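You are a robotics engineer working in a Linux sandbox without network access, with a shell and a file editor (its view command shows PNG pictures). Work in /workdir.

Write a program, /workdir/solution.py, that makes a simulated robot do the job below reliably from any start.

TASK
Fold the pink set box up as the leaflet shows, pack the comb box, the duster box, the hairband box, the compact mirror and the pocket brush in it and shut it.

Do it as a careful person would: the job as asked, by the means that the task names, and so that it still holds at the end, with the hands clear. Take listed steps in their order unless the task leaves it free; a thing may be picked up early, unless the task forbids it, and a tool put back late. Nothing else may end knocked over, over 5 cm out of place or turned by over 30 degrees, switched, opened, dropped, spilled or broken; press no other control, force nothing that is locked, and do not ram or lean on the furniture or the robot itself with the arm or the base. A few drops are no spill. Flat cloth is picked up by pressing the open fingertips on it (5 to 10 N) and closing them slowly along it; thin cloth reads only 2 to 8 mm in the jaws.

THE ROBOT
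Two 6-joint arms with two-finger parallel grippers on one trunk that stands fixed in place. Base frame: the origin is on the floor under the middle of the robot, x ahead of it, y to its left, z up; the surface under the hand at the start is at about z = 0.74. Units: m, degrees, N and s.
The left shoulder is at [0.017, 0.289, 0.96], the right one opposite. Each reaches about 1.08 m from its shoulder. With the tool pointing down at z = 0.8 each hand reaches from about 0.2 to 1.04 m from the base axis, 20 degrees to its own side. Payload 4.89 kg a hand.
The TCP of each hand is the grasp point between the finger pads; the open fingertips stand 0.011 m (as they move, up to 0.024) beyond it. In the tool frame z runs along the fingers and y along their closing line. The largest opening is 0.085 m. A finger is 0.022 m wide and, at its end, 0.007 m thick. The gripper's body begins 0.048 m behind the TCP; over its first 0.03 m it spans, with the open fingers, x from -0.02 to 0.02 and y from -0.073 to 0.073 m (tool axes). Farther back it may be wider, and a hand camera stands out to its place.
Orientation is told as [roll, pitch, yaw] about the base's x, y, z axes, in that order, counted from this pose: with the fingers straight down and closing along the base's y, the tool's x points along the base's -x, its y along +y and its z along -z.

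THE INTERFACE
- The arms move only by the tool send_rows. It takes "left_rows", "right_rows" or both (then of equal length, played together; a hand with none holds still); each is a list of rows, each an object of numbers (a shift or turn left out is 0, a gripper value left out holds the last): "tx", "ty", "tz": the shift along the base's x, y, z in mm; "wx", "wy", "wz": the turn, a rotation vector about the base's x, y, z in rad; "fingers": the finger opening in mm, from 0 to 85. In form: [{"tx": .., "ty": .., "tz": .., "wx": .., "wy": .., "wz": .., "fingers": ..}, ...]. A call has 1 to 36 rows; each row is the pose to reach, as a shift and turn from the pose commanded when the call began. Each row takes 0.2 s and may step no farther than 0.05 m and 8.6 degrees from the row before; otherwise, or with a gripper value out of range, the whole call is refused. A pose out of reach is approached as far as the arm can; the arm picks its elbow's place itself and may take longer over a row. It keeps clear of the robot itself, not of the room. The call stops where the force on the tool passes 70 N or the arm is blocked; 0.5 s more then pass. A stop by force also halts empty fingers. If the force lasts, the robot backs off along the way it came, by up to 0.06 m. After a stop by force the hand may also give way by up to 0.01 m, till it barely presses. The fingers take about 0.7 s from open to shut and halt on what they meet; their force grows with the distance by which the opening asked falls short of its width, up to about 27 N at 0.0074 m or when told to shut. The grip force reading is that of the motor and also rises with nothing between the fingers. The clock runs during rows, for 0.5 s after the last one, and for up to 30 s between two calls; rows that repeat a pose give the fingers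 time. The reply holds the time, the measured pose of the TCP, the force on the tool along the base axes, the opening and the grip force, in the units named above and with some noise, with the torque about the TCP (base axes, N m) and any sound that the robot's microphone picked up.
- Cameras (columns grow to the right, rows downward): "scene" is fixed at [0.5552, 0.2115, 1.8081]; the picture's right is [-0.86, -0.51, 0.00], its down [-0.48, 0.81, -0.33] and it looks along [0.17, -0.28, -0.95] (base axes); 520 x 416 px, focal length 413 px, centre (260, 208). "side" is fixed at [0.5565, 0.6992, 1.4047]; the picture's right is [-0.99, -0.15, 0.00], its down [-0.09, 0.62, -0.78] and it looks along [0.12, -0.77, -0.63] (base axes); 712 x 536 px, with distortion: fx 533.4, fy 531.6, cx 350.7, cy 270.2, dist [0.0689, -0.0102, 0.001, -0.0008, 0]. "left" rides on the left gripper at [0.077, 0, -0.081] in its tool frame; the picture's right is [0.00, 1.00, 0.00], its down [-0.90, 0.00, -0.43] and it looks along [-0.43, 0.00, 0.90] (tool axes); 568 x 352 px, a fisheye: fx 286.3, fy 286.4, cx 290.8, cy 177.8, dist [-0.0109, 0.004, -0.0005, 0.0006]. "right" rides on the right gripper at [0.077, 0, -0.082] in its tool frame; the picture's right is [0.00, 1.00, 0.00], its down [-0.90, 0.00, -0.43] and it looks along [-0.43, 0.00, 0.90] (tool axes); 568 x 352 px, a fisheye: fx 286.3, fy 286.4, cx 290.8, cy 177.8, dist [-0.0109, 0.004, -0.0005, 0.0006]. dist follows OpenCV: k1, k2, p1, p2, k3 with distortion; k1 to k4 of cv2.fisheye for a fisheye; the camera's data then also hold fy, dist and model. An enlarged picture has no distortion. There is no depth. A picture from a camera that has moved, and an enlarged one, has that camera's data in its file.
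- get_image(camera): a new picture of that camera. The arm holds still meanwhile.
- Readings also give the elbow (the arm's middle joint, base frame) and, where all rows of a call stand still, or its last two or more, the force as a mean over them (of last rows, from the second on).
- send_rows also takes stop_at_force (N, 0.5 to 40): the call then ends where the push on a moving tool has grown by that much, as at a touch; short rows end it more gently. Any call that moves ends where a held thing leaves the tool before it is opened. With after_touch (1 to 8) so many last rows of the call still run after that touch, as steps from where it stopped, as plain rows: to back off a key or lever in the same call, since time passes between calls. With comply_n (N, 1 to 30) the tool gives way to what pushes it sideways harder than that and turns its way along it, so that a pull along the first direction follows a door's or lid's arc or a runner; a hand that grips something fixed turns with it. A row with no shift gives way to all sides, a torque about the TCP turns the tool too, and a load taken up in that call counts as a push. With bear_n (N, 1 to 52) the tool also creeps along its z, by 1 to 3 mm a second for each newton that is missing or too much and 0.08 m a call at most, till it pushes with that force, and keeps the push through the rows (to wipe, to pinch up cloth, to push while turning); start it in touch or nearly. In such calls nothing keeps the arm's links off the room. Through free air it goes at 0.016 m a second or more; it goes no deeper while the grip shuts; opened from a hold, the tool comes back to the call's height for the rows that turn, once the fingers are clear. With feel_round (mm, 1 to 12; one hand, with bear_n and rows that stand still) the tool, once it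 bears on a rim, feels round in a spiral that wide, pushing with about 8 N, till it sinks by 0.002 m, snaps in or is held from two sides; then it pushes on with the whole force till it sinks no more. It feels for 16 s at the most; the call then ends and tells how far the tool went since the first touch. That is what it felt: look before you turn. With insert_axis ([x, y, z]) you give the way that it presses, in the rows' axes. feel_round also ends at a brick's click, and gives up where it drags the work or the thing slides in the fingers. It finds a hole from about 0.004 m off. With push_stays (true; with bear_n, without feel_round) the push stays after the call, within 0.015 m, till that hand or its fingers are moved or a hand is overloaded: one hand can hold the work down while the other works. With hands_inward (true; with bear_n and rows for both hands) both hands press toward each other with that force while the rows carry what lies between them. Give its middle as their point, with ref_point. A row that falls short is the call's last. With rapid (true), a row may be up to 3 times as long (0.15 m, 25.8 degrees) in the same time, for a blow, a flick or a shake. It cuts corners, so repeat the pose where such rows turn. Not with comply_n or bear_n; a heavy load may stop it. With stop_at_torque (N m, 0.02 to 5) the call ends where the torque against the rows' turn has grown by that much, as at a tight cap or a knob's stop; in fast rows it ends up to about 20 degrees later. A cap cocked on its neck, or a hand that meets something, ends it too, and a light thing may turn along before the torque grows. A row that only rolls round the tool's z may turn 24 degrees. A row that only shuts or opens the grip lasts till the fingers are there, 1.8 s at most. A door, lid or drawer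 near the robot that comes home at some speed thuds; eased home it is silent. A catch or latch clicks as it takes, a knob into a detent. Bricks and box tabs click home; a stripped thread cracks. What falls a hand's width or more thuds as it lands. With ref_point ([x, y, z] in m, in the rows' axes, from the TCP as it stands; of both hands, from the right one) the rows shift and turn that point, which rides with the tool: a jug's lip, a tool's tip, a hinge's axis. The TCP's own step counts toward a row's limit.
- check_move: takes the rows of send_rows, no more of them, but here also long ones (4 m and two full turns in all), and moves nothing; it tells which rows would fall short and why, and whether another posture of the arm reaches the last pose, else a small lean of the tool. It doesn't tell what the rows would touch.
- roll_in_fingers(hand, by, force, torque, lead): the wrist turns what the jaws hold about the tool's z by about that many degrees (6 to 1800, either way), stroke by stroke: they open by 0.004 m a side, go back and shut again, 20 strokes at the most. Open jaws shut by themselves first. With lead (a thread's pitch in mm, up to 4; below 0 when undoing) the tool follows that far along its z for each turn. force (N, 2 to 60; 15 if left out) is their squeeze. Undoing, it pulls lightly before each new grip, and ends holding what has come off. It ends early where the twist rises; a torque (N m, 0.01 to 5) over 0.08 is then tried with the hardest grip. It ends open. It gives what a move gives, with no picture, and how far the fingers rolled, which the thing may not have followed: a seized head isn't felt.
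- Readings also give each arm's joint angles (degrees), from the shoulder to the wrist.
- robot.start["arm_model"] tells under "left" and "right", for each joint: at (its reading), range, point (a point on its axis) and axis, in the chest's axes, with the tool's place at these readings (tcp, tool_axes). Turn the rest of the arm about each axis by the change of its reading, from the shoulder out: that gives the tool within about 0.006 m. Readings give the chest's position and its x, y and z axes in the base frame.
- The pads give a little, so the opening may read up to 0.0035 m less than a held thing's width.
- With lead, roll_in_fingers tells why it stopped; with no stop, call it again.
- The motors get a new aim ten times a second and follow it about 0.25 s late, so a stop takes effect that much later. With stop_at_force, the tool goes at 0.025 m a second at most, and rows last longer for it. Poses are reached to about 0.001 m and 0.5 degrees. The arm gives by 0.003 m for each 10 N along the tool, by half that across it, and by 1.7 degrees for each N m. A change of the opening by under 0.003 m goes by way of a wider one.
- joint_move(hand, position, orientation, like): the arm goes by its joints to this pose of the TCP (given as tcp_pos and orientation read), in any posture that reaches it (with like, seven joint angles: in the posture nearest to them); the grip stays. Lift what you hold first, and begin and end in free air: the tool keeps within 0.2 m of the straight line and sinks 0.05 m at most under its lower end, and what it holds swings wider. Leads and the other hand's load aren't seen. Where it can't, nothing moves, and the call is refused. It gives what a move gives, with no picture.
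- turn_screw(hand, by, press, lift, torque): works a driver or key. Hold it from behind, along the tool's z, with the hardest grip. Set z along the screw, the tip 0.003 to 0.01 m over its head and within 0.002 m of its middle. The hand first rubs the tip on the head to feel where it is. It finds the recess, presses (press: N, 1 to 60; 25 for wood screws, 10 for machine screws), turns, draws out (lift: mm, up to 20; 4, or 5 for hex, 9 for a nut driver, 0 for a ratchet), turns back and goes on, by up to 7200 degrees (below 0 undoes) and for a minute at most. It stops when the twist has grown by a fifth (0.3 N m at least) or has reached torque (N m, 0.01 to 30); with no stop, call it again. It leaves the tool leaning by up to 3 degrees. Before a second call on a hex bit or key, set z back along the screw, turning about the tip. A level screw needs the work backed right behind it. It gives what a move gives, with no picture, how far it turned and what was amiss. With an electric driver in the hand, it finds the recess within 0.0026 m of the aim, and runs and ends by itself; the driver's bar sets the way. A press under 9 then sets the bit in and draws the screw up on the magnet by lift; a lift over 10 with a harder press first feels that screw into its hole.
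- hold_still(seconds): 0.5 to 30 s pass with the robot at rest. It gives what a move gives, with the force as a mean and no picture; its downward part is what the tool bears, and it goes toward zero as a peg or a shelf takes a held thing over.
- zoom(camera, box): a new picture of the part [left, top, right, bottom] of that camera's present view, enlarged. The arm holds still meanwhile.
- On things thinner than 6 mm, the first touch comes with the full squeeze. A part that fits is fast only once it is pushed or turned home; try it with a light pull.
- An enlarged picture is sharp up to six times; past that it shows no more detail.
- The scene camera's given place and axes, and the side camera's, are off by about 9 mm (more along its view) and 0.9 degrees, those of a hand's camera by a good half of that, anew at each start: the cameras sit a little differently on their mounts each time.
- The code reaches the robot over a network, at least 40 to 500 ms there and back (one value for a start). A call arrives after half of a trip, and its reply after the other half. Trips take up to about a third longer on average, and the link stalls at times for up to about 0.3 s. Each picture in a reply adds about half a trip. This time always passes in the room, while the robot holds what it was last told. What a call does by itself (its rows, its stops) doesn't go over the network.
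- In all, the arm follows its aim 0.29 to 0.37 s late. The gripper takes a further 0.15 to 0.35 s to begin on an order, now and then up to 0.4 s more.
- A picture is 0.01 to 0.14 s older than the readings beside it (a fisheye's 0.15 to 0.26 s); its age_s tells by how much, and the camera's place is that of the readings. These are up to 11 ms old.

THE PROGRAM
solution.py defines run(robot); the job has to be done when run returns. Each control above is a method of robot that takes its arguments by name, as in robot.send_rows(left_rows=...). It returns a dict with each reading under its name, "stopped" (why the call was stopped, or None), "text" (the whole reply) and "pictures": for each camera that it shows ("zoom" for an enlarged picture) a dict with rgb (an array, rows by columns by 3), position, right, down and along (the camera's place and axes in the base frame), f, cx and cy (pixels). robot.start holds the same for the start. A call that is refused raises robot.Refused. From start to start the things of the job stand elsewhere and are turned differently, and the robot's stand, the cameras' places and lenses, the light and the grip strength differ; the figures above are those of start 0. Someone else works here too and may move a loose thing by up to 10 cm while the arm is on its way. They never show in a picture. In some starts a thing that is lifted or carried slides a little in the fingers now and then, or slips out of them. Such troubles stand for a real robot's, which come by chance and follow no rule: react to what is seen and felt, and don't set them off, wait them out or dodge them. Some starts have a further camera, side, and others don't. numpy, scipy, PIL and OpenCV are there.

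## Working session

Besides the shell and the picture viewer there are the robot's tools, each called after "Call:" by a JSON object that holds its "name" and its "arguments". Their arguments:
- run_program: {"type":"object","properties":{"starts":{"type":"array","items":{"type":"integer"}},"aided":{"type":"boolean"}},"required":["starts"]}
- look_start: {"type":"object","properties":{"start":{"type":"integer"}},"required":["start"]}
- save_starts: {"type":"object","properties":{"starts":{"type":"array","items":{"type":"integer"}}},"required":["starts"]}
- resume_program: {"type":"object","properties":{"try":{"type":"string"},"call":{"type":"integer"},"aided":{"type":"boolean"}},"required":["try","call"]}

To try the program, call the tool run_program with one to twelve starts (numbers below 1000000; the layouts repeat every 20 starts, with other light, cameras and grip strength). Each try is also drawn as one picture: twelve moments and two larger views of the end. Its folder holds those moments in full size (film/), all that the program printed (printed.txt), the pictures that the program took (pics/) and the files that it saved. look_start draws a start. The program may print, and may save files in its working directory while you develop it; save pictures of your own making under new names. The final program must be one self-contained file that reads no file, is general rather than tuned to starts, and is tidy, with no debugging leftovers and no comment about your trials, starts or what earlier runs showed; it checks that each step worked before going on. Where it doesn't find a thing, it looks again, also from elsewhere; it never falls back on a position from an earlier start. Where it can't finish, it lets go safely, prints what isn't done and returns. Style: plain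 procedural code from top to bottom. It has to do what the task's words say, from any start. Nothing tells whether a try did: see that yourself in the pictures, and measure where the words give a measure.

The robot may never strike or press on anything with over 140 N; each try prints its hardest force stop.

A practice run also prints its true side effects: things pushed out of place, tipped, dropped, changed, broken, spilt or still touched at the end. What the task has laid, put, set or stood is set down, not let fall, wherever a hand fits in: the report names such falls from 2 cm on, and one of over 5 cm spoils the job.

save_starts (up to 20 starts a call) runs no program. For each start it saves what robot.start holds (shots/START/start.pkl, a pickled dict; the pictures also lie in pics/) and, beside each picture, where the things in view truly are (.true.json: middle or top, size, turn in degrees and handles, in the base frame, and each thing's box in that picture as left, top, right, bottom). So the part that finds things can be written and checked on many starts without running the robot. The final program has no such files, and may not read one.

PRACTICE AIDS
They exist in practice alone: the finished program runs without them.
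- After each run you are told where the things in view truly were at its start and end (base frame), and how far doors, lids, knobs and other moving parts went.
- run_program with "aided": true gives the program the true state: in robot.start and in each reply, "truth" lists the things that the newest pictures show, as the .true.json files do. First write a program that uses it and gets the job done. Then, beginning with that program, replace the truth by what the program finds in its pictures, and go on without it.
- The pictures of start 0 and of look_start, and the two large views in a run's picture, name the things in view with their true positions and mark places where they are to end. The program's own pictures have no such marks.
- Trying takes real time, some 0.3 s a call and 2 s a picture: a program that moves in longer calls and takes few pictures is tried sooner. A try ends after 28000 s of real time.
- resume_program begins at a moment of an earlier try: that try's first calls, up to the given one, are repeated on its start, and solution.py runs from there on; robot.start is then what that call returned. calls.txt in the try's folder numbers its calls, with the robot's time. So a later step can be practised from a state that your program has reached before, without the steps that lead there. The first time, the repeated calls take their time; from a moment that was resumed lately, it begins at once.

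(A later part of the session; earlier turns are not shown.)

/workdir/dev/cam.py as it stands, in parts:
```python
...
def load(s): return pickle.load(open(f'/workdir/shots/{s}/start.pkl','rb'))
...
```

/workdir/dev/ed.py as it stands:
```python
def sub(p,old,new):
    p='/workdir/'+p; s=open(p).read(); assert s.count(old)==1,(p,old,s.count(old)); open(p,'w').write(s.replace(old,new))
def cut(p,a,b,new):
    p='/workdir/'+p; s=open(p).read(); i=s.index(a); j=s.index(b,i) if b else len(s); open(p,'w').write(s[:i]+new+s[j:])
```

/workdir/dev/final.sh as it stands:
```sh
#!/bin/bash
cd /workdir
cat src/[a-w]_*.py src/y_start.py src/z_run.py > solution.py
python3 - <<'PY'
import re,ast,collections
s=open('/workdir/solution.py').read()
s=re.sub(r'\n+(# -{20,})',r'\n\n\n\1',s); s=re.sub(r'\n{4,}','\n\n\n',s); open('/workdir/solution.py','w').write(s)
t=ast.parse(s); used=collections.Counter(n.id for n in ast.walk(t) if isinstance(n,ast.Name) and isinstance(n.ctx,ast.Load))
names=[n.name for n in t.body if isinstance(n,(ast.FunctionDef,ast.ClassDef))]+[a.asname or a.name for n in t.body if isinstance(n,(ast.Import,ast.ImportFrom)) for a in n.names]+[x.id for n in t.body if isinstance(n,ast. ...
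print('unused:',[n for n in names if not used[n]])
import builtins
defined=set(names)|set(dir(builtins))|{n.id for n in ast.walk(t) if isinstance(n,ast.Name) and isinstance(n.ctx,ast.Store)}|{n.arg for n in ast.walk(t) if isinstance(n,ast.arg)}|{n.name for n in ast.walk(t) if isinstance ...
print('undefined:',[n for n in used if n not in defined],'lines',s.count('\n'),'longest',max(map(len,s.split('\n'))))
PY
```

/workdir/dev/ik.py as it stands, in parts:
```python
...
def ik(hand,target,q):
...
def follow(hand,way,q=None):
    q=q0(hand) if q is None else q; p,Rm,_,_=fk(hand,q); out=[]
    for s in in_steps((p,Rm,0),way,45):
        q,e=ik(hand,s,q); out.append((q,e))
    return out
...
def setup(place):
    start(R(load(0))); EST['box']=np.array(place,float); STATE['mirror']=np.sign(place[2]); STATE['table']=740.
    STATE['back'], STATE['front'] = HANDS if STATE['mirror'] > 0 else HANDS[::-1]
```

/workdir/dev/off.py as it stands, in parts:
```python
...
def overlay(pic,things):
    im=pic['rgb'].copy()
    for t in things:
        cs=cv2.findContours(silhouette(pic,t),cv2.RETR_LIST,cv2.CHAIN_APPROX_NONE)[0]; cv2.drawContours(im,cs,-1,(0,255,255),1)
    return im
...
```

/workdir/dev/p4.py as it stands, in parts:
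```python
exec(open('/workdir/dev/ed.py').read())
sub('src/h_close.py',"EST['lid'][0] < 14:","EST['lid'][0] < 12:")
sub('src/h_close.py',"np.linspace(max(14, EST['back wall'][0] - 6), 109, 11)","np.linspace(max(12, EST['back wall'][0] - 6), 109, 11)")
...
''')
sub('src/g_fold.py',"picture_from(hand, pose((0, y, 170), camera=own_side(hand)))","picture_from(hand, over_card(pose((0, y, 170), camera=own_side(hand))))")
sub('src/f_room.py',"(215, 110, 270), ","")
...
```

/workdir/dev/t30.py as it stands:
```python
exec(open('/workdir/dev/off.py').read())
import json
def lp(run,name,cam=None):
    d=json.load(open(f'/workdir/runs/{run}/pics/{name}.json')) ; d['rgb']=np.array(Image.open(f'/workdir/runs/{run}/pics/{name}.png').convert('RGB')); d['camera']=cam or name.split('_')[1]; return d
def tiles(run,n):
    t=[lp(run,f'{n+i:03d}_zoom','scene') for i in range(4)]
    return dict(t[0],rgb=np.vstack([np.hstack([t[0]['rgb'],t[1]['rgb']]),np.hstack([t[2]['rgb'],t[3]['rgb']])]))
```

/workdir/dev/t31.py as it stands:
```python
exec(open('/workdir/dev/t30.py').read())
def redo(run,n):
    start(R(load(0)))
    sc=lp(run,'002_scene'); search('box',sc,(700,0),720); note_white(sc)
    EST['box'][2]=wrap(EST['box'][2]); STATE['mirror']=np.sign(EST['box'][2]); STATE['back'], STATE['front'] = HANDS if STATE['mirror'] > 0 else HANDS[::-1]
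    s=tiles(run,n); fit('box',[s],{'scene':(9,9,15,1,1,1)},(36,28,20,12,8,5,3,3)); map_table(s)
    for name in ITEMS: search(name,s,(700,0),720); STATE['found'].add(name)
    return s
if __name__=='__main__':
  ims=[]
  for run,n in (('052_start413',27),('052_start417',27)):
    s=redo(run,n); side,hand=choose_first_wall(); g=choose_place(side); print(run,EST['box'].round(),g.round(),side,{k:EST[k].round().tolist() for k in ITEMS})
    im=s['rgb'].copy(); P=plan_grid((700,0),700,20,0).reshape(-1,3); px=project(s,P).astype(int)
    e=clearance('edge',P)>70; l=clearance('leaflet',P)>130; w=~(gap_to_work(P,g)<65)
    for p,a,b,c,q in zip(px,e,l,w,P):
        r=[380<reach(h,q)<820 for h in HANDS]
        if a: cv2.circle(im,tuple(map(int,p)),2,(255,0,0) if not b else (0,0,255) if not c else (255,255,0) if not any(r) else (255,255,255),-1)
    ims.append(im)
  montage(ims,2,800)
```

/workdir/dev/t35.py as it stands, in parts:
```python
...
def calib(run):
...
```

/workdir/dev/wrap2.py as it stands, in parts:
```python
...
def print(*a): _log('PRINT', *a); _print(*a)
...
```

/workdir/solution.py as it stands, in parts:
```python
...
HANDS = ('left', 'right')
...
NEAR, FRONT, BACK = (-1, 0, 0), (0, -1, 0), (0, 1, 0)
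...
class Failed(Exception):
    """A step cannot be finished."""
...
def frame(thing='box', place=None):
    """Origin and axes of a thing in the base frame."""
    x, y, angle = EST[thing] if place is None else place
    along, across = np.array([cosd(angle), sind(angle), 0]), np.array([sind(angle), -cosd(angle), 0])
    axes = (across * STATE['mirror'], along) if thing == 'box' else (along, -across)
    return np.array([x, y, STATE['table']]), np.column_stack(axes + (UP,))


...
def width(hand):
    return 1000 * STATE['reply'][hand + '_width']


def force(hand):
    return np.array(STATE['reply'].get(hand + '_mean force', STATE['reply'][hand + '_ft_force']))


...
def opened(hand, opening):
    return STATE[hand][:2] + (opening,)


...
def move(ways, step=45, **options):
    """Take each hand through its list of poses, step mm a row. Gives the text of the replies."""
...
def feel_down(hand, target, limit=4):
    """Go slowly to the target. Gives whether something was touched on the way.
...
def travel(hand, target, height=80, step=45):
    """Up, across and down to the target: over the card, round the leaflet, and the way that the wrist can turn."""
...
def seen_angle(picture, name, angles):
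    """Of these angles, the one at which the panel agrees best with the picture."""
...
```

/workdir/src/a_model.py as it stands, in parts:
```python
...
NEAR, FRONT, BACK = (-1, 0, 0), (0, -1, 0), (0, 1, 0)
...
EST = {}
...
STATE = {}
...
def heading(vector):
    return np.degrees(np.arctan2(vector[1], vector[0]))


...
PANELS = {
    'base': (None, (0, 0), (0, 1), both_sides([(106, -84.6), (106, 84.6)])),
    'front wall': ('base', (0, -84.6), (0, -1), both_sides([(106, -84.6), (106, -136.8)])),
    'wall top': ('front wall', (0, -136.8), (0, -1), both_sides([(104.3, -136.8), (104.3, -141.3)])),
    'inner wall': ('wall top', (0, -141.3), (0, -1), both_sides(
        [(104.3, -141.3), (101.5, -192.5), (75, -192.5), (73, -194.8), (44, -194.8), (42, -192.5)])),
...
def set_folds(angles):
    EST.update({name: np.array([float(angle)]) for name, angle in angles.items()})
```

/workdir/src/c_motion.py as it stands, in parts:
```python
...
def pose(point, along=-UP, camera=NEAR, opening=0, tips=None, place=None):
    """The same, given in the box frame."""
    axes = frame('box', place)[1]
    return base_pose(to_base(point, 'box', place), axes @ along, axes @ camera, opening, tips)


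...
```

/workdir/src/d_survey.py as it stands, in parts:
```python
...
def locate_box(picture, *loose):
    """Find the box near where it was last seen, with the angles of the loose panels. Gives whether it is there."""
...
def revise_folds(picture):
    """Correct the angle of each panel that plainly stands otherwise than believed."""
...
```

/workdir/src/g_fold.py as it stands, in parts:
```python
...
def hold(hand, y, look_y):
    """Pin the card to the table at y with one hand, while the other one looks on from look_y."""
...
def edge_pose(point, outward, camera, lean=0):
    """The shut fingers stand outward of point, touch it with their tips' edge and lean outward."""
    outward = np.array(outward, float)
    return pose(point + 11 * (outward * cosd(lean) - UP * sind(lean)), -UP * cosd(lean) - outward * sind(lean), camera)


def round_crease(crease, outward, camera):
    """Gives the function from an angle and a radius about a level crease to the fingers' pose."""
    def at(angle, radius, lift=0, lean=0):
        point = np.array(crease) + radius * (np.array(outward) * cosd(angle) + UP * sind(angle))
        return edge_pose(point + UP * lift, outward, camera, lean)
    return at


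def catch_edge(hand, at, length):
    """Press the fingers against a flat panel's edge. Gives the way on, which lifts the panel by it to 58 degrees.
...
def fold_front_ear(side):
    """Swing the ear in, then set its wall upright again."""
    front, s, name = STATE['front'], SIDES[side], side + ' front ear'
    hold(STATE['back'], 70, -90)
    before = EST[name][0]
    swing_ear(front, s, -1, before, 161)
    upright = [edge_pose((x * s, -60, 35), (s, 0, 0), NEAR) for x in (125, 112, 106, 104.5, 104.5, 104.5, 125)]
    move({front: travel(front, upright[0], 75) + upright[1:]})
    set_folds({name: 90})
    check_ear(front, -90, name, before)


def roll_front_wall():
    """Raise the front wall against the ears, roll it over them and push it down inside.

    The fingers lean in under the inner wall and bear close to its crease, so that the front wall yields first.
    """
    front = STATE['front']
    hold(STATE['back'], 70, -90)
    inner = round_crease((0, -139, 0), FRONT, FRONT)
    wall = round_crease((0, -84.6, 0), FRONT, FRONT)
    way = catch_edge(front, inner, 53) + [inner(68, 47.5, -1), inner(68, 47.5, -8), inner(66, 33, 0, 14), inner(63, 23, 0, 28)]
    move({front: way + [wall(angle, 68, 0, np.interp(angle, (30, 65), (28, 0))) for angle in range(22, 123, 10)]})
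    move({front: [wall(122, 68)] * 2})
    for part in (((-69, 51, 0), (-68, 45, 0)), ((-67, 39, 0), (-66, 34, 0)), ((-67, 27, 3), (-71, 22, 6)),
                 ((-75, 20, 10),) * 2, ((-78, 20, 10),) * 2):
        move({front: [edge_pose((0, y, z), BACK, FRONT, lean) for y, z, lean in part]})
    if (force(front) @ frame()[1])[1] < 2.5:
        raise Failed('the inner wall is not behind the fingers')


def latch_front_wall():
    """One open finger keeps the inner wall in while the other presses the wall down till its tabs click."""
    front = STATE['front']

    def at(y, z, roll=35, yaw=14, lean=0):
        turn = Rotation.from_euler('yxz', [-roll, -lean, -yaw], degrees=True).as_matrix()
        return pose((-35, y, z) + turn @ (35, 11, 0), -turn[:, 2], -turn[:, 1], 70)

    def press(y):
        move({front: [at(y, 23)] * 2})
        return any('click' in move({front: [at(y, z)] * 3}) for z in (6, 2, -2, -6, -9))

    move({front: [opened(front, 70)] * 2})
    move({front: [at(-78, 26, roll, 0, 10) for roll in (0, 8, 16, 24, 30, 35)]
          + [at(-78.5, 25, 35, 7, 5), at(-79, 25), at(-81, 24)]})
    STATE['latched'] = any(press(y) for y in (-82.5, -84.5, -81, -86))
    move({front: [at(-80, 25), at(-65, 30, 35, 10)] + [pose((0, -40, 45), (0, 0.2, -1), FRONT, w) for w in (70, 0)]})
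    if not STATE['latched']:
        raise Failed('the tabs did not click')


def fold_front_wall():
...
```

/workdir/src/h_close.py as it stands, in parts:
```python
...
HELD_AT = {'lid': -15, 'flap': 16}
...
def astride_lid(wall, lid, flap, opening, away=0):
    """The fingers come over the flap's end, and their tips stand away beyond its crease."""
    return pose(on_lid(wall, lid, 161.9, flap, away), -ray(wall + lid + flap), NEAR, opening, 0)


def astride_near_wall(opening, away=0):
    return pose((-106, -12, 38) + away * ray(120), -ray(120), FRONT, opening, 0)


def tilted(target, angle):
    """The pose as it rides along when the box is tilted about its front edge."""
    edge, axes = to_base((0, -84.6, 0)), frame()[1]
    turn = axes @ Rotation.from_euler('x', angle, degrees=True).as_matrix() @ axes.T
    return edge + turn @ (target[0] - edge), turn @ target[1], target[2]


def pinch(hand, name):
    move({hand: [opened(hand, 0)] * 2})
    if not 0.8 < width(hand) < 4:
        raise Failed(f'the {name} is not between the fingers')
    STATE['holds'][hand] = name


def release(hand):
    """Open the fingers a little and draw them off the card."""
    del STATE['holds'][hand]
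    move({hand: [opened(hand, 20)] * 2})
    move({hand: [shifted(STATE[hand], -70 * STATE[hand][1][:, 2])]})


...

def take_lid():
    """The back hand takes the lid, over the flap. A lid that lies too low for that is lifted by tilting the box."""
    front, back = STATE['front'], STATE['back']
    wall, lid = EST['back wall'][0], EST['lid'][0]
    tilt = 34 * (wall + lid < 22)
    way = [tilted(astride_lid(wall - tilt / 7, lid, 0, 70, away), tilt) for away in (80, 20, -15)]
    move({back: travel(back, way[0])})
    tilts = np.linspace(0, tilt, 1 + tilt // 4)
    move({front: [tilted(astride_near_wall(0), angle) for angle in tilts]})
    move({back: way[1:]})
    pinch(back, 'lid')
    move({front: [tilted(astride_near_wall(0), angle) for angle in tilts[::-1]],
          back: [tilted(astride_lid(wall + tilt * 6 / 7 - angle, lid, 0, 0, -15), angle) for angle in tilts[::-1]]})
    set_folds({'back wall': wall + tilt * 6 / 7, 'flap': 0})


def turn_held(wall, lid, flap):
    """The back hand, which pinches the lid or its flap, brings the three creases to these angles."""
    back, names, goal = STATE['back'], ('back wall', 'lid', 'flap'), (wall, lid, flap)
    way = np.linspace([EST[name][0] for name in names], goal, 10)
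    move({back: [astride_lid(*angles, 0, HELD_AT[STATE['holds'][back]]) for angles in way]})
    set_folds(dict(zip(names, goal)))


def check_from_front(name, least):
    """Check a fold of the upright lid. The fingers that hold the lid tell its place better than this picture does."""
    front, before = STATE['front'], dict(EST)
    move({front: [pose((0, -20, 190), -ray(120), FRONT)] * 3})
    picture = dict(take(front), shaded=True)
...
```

View /workdir/dev/a.png

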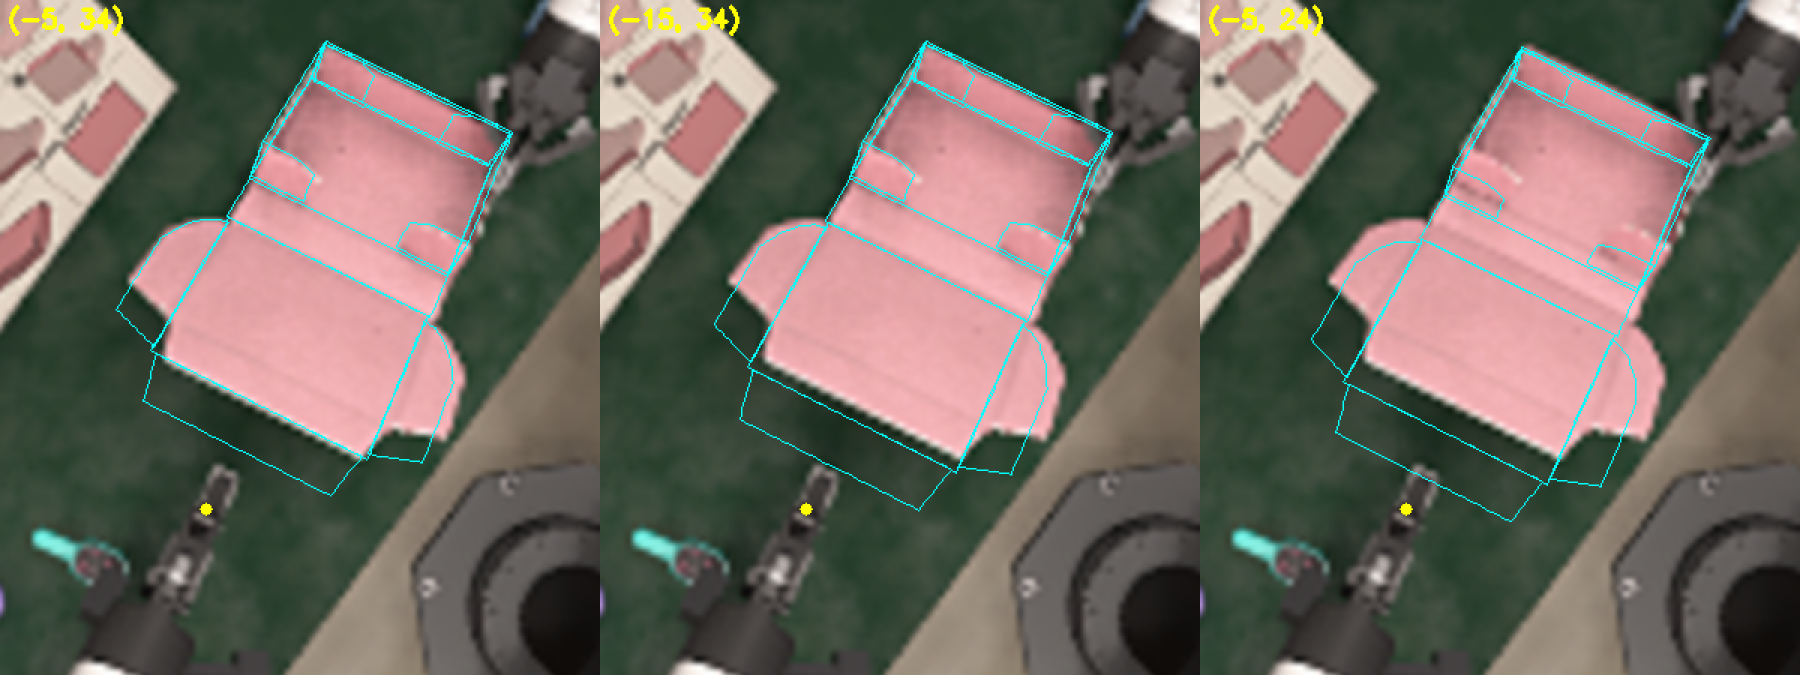

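```bash
cd /workdir; cat > dev/t39.py <<'E'
exec(open('/workdir/dev/t35.py').read().split("def mism")[0])
exec(open('/workdir/dev/t31.py').read().split("if __name__")[0])
run='056_start504'; redo(run,27); sc=EST['scene'].copy(); nt=STATE['neutral']['scene']; s=tiles(run,75); print(locate_box(s)); revise_folds(s); print('at 75',{n:float(EST[n][0]) for n in PANELS if EST[n][0]})
calib(run); EST['scene']=sc; STATE['neutral']['scene']=nt
ims=[]
for n,ears in (('155_left',(-12,-12)),('168_left',(90,90))):
    p=lp(run,n); set_folds({k:90 for k in PANELS if k!='base'}); set_folds({k:0 for k in ('back wall','lid','flap','far wing','near wing')}); set_folds({'far back ear':ears[0],'near back ear':ears[1]})
    EST['box']=np.array([0,0,heading(-np.array(p['down']))]); t=pose((0,120,170),camera=BACK); EST['box'][:2]=1000*np.array(p['position'][:2])-(t[0]+t[1]@(77,0,-81))[:2]
    print(n,EST['box'].round(),locate_box(p,'back wall','lid'),EST['box'].round(),EST['back wall'],EST['lid'],'cam z',p['position'][2]); ims.append(overlay(p,['box']))
for n in (183,200):
    s=tiles(run,n); set_folds({'back wall':8,'lid':0}); print(n,locate_box(s,'back wall','lid'),EST['box'].round(),EST['back wall'],EST['lid'])
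p=lp(run,'170_right'); print(p['position'],p['down'])
E
python3 dev/t39.py
```

```text
True
at 75 {}
155_left [ 624. -184.  100.] True [ 619. -182.   99.] [1.13418167] [-1.56141558] cam z 1.0151
168_left [ 621. -182.   99.] True [ 621. -182.   99.] [0.88024392] [-1.14344379] cam z 1.015
183 True [ 625. -204.  101.] [5.42940511] [4.17305108]
200 True [ 622. -202.  102.] [5.13948703] [5.32751475]
[0.6465, -0.3465, 1.0155] [-0.1439, 0.8894, 0.434]
```

```bash
cd /workdir; python3 - <<'E'
exec(open('dev/ed.py').read())
g='src/g_fold.py'
cut(g,'def roll_front_wall','def latch_front_wall','''def raise_front_wall():
    """The fingers lean in under the inner wall and bear close to its crease, so that the front wall yields first.

    A wall that has been rolled before stands half up, and is pushed by its own face.
    """
    front = STATE['front']
    inner = round_crease((0, -139, 0), FRONT, FRONT)
    wall = round_crease((0, -84.6, 0), FRONT, FRONT)
    top = round_crease((0, -88.6, 56.6), FRONT, FRONT)
    if STATE['rolled']:
        way = travel(front, wall(20, 75, 0, 42)) + [wall(angle, 46, 0, 42) for angle in (35, 55, 72, 88)]
        move({front: way + [wall(angle, radius, 0, 42) for angle, radius in ((89, 54), (94, 59), (103, 62))]})
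        move({front: [wall(112, 58, 0, 20), wall(116, 54)]})
        return
    way = catch_edge(front, inner, 53) + [inner(68, 47.5, -1), inner(68, 47.5, -8), inner(66, 33, 0, 14), inner(63, 23, 0, 28)]
    way += [wall(angle, 68, 0, lean) for angle, lean in ((22, 28), (32, 26), (42, 18), (52, 10), (62, 2))]
    move({front: way + list(map(wall, np.linspace(68, 112, 5), (70, 72, 75, 78, 81)))})
    move({front: [top(angle, 40) for angle in (155, 168, 178)]})


def push_inner_wall_in():
    front = STATE['front']
    for part in (((-69, 51, 0), (-68, 45, 0)), ((-67, 39, 0), (-66, 34, 0)), ((-67, 27, 3), (-71, 22, 6)),
                 ((-75, 20, 10),) * 2, ((-78, 20, 10),) * 2):
        move({front: [edge_pose((0, y, z), BACK, FRONT, lean) for y, z, lean in part]})
    if (force(front) @ frame()[1])[1] < 2:
        raise Failed('the inner wall is not behind the fingers')


''')
sub(g,'''        return any('click' in move({front: [at(y, z)] * 3}) for z in (6, 2, -2, -6, -9))
''','''        for z in (6, 2, -2, -6, -9, -12, -15):
            if 'click' in move({front: [at(y, z)] * 3}):
                return True
            if force(front)[2] > 48:
                break
        return False
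''')
sub(g,'''    if not STATE['latched']:
        roll_front_wall()
        latch_front_wall()
''','''    """Raise the front wall against the ears, roll it over them, push it down inside and latch it."""
    if not STATE['latched']:
        hold(STATE['back'], 70, -90)
        raise_front_wall()
        push_inner_wall_in()
        latch_front_wall()
''')
sub(g,"    if STATE['rolled']:\n","    if seen_angle(picture, 'front wall', (0, 50)) > 0:\n") if 0 else None
s=open(g).read()
s=s.replace("    if STATE['rolled']:\n","    if EST['front wall'][0] > 25:\n")
s=s.replace("""        hold(STATE['back'], 70, -90)
        raise_front_wall()
""","""        hold(STATE['back'], 70, -90)
        raise_front_wall()
        set_folds({'front wall': 50, 'wall top': 40, 'inner wall': 75})
""")
open(g,'w').write(s)
h='src/h_close.py'
cut(h,'def pinch(hand','def release','''def pinched(hand, name):
    """Shut the fingers. Gives whether they hold card."""
    move({hand: [opened(hand, 0)] * 2})
    if 0.8 < width(hand) < 4:
        STATE['holds'][hand] = name
    return STATE['holds'].get(hand) == name


def pinch(hand, name):
    if not pinched(hand, name):
        raise Failed(f'the {name} is not between the fingers')


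''')
cut(h,'def take_lid','def turn_held','''def take_lid():
    """The back hand takes the lid, over the flap. A lid that lies too low for that is lifted by tilting the box."""
    front, back = STATE['front'], STATE['back']
    wall, lid = EST['back wall'][0], EST['lid'][0]
    tilt = 34 * (wall + lid < 25)
    tilts = np.linspace(0, tilt, 1 + tilt // 4)

    def at(sag, away):
        return tilted(astride_lid(wall - sag, lid, 0, 85, away), tilt)

    def taken(sag):
        move({back: [at(sag, 80), at(sag, 55), at(sag, 55)]})
        if not feel_down(back, at(sag, HELD_AT['lid'])) and pinched(back, 'lid'):
            return True
        move({back: [opened(back, 85)] * 3 + [at(sag, 80)]})
        return False

    move({back: travel(back, at(3, 80))})
    move({front: [tilted(astride_near_wall(0), angle) for angle in tilts]})
    if not any(map(taken, (3, -5, 10 if tilt else -12))):
        move({front: [tilted(astride_near_wall(0), angle) for angle in tilts[::-1]]})
        raise Failed('the lid is not between the fingers')
    move({front: [tilted(astride_near_wall(0), angle) for angle in tilts[::-1]],
          back: [tilted(astride_lid(wall + tilt * 6 / 7 - angle, lid, 0, 0, HELD_AT['lid']), angle) for angle in tilts[::-1]]})
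    set_folds({'back wall': wall + tilt * 6 / 7, 'flap': 0})


''')
E
dev/final.sh; sed -n '/^def fold_front_wall/,/^def fold_back_ear/p' solution.py; cat > dev/t40.py <<'E'
exec(open('/workdir/dev/ik.py').read())
G=np.load('/workdir/dev/goals.npy')
class Fake:
    def __init__(s): s.n=0
    def send_rows(s,**k):
        s.n+=1
        for h in HANDS:
            r=k.get(h+'_rows')
            if r:
                assert len(r)<=36
                P=np.array([[0]*6]+[[x[c] for c in ('tx','ty','tz','wx','wy','wz')] for x in r]); assert np.linalg.norm(np.diff(P[:,:3],axis=0),axis=1).max()<50
                assert all(0<=x['fingers']<=85 for x in r)
        return dict(STATE['reply'],text='click',stopped=None,left_width=W[0],right_width=W[0],left_ft_force=F,right_ft_force=F)
for sd in (4,11):
    setup(G[sd]); STATE['robot']=Fake(); W=[0.002]; F=frame()[1]@(0,6,0)
    for fw in (0,50):
        set_folds({'front wall':fw}); raise_front_wall(); push_inner_wall_in(); latch_front_wall()
    set_folds({'front wall':90}); take_lid(); print(STATE['holds'],EST['back wall']); turn_held(89,5,0); STATE['holds'].clear(); set_folds({'back wall':0,'lid':0}); W=[0.0]
    try: take_lid()
    except Failed as e: print('ok',e,STATE['robot'].n)
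for sd,g in enumerate(G):
    setup(g); back=STATE['back']; q=follow(back,[pose((0,120,170),camera=BACK)])[-1][0]
    out=follow(back,[tilted(astride_lid(-sag,0,0,85,a),34) for sag in (3,-5,10) for a in (80,-15,80)],q); print(round(max(e for q,e in out)),end=' ')
E
python3 dev/t40.py
```

```text
unused: ['run']
undefined: [] lines 1478 longest 127
def fold_front_wall():
    """Raise the front wall against the ears, roll it over them, push it down inside and latch it."""
    if not STATE['latched']:
        hold(STATE['back'], 70, -90)
        raise_front_wall()
        set_folds({'front wall': 50, 'wall top': 40, 'inner wall': 75})
        push_inner_wall_in()
        latch_front_wall()
    set_folds({name: 89.5 for name in ('front wall', 'wall top', 'inner wall', 'near wall', 'far wall')})
    check_fold(look(STATE['front'], -90), 'front wall', 80)
    set_folds({'front wall': 89.5})


def fold_back_ear(side):
{'left': 'lid'} [29.14285714]
ok the lid is not between the fingers 48
{'right': 'lid'} [29.14285714]
ok the lid is not between the fingers 48
0 0 0 0 0 0 0 0 0 0 0 0 0 0 0 0 0 0 0 0 
```

```bash
cd /workdir; cp solution.py bak/solution_v2c.py; cp -r src bak/src_1716
```

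```text
(no output)
```

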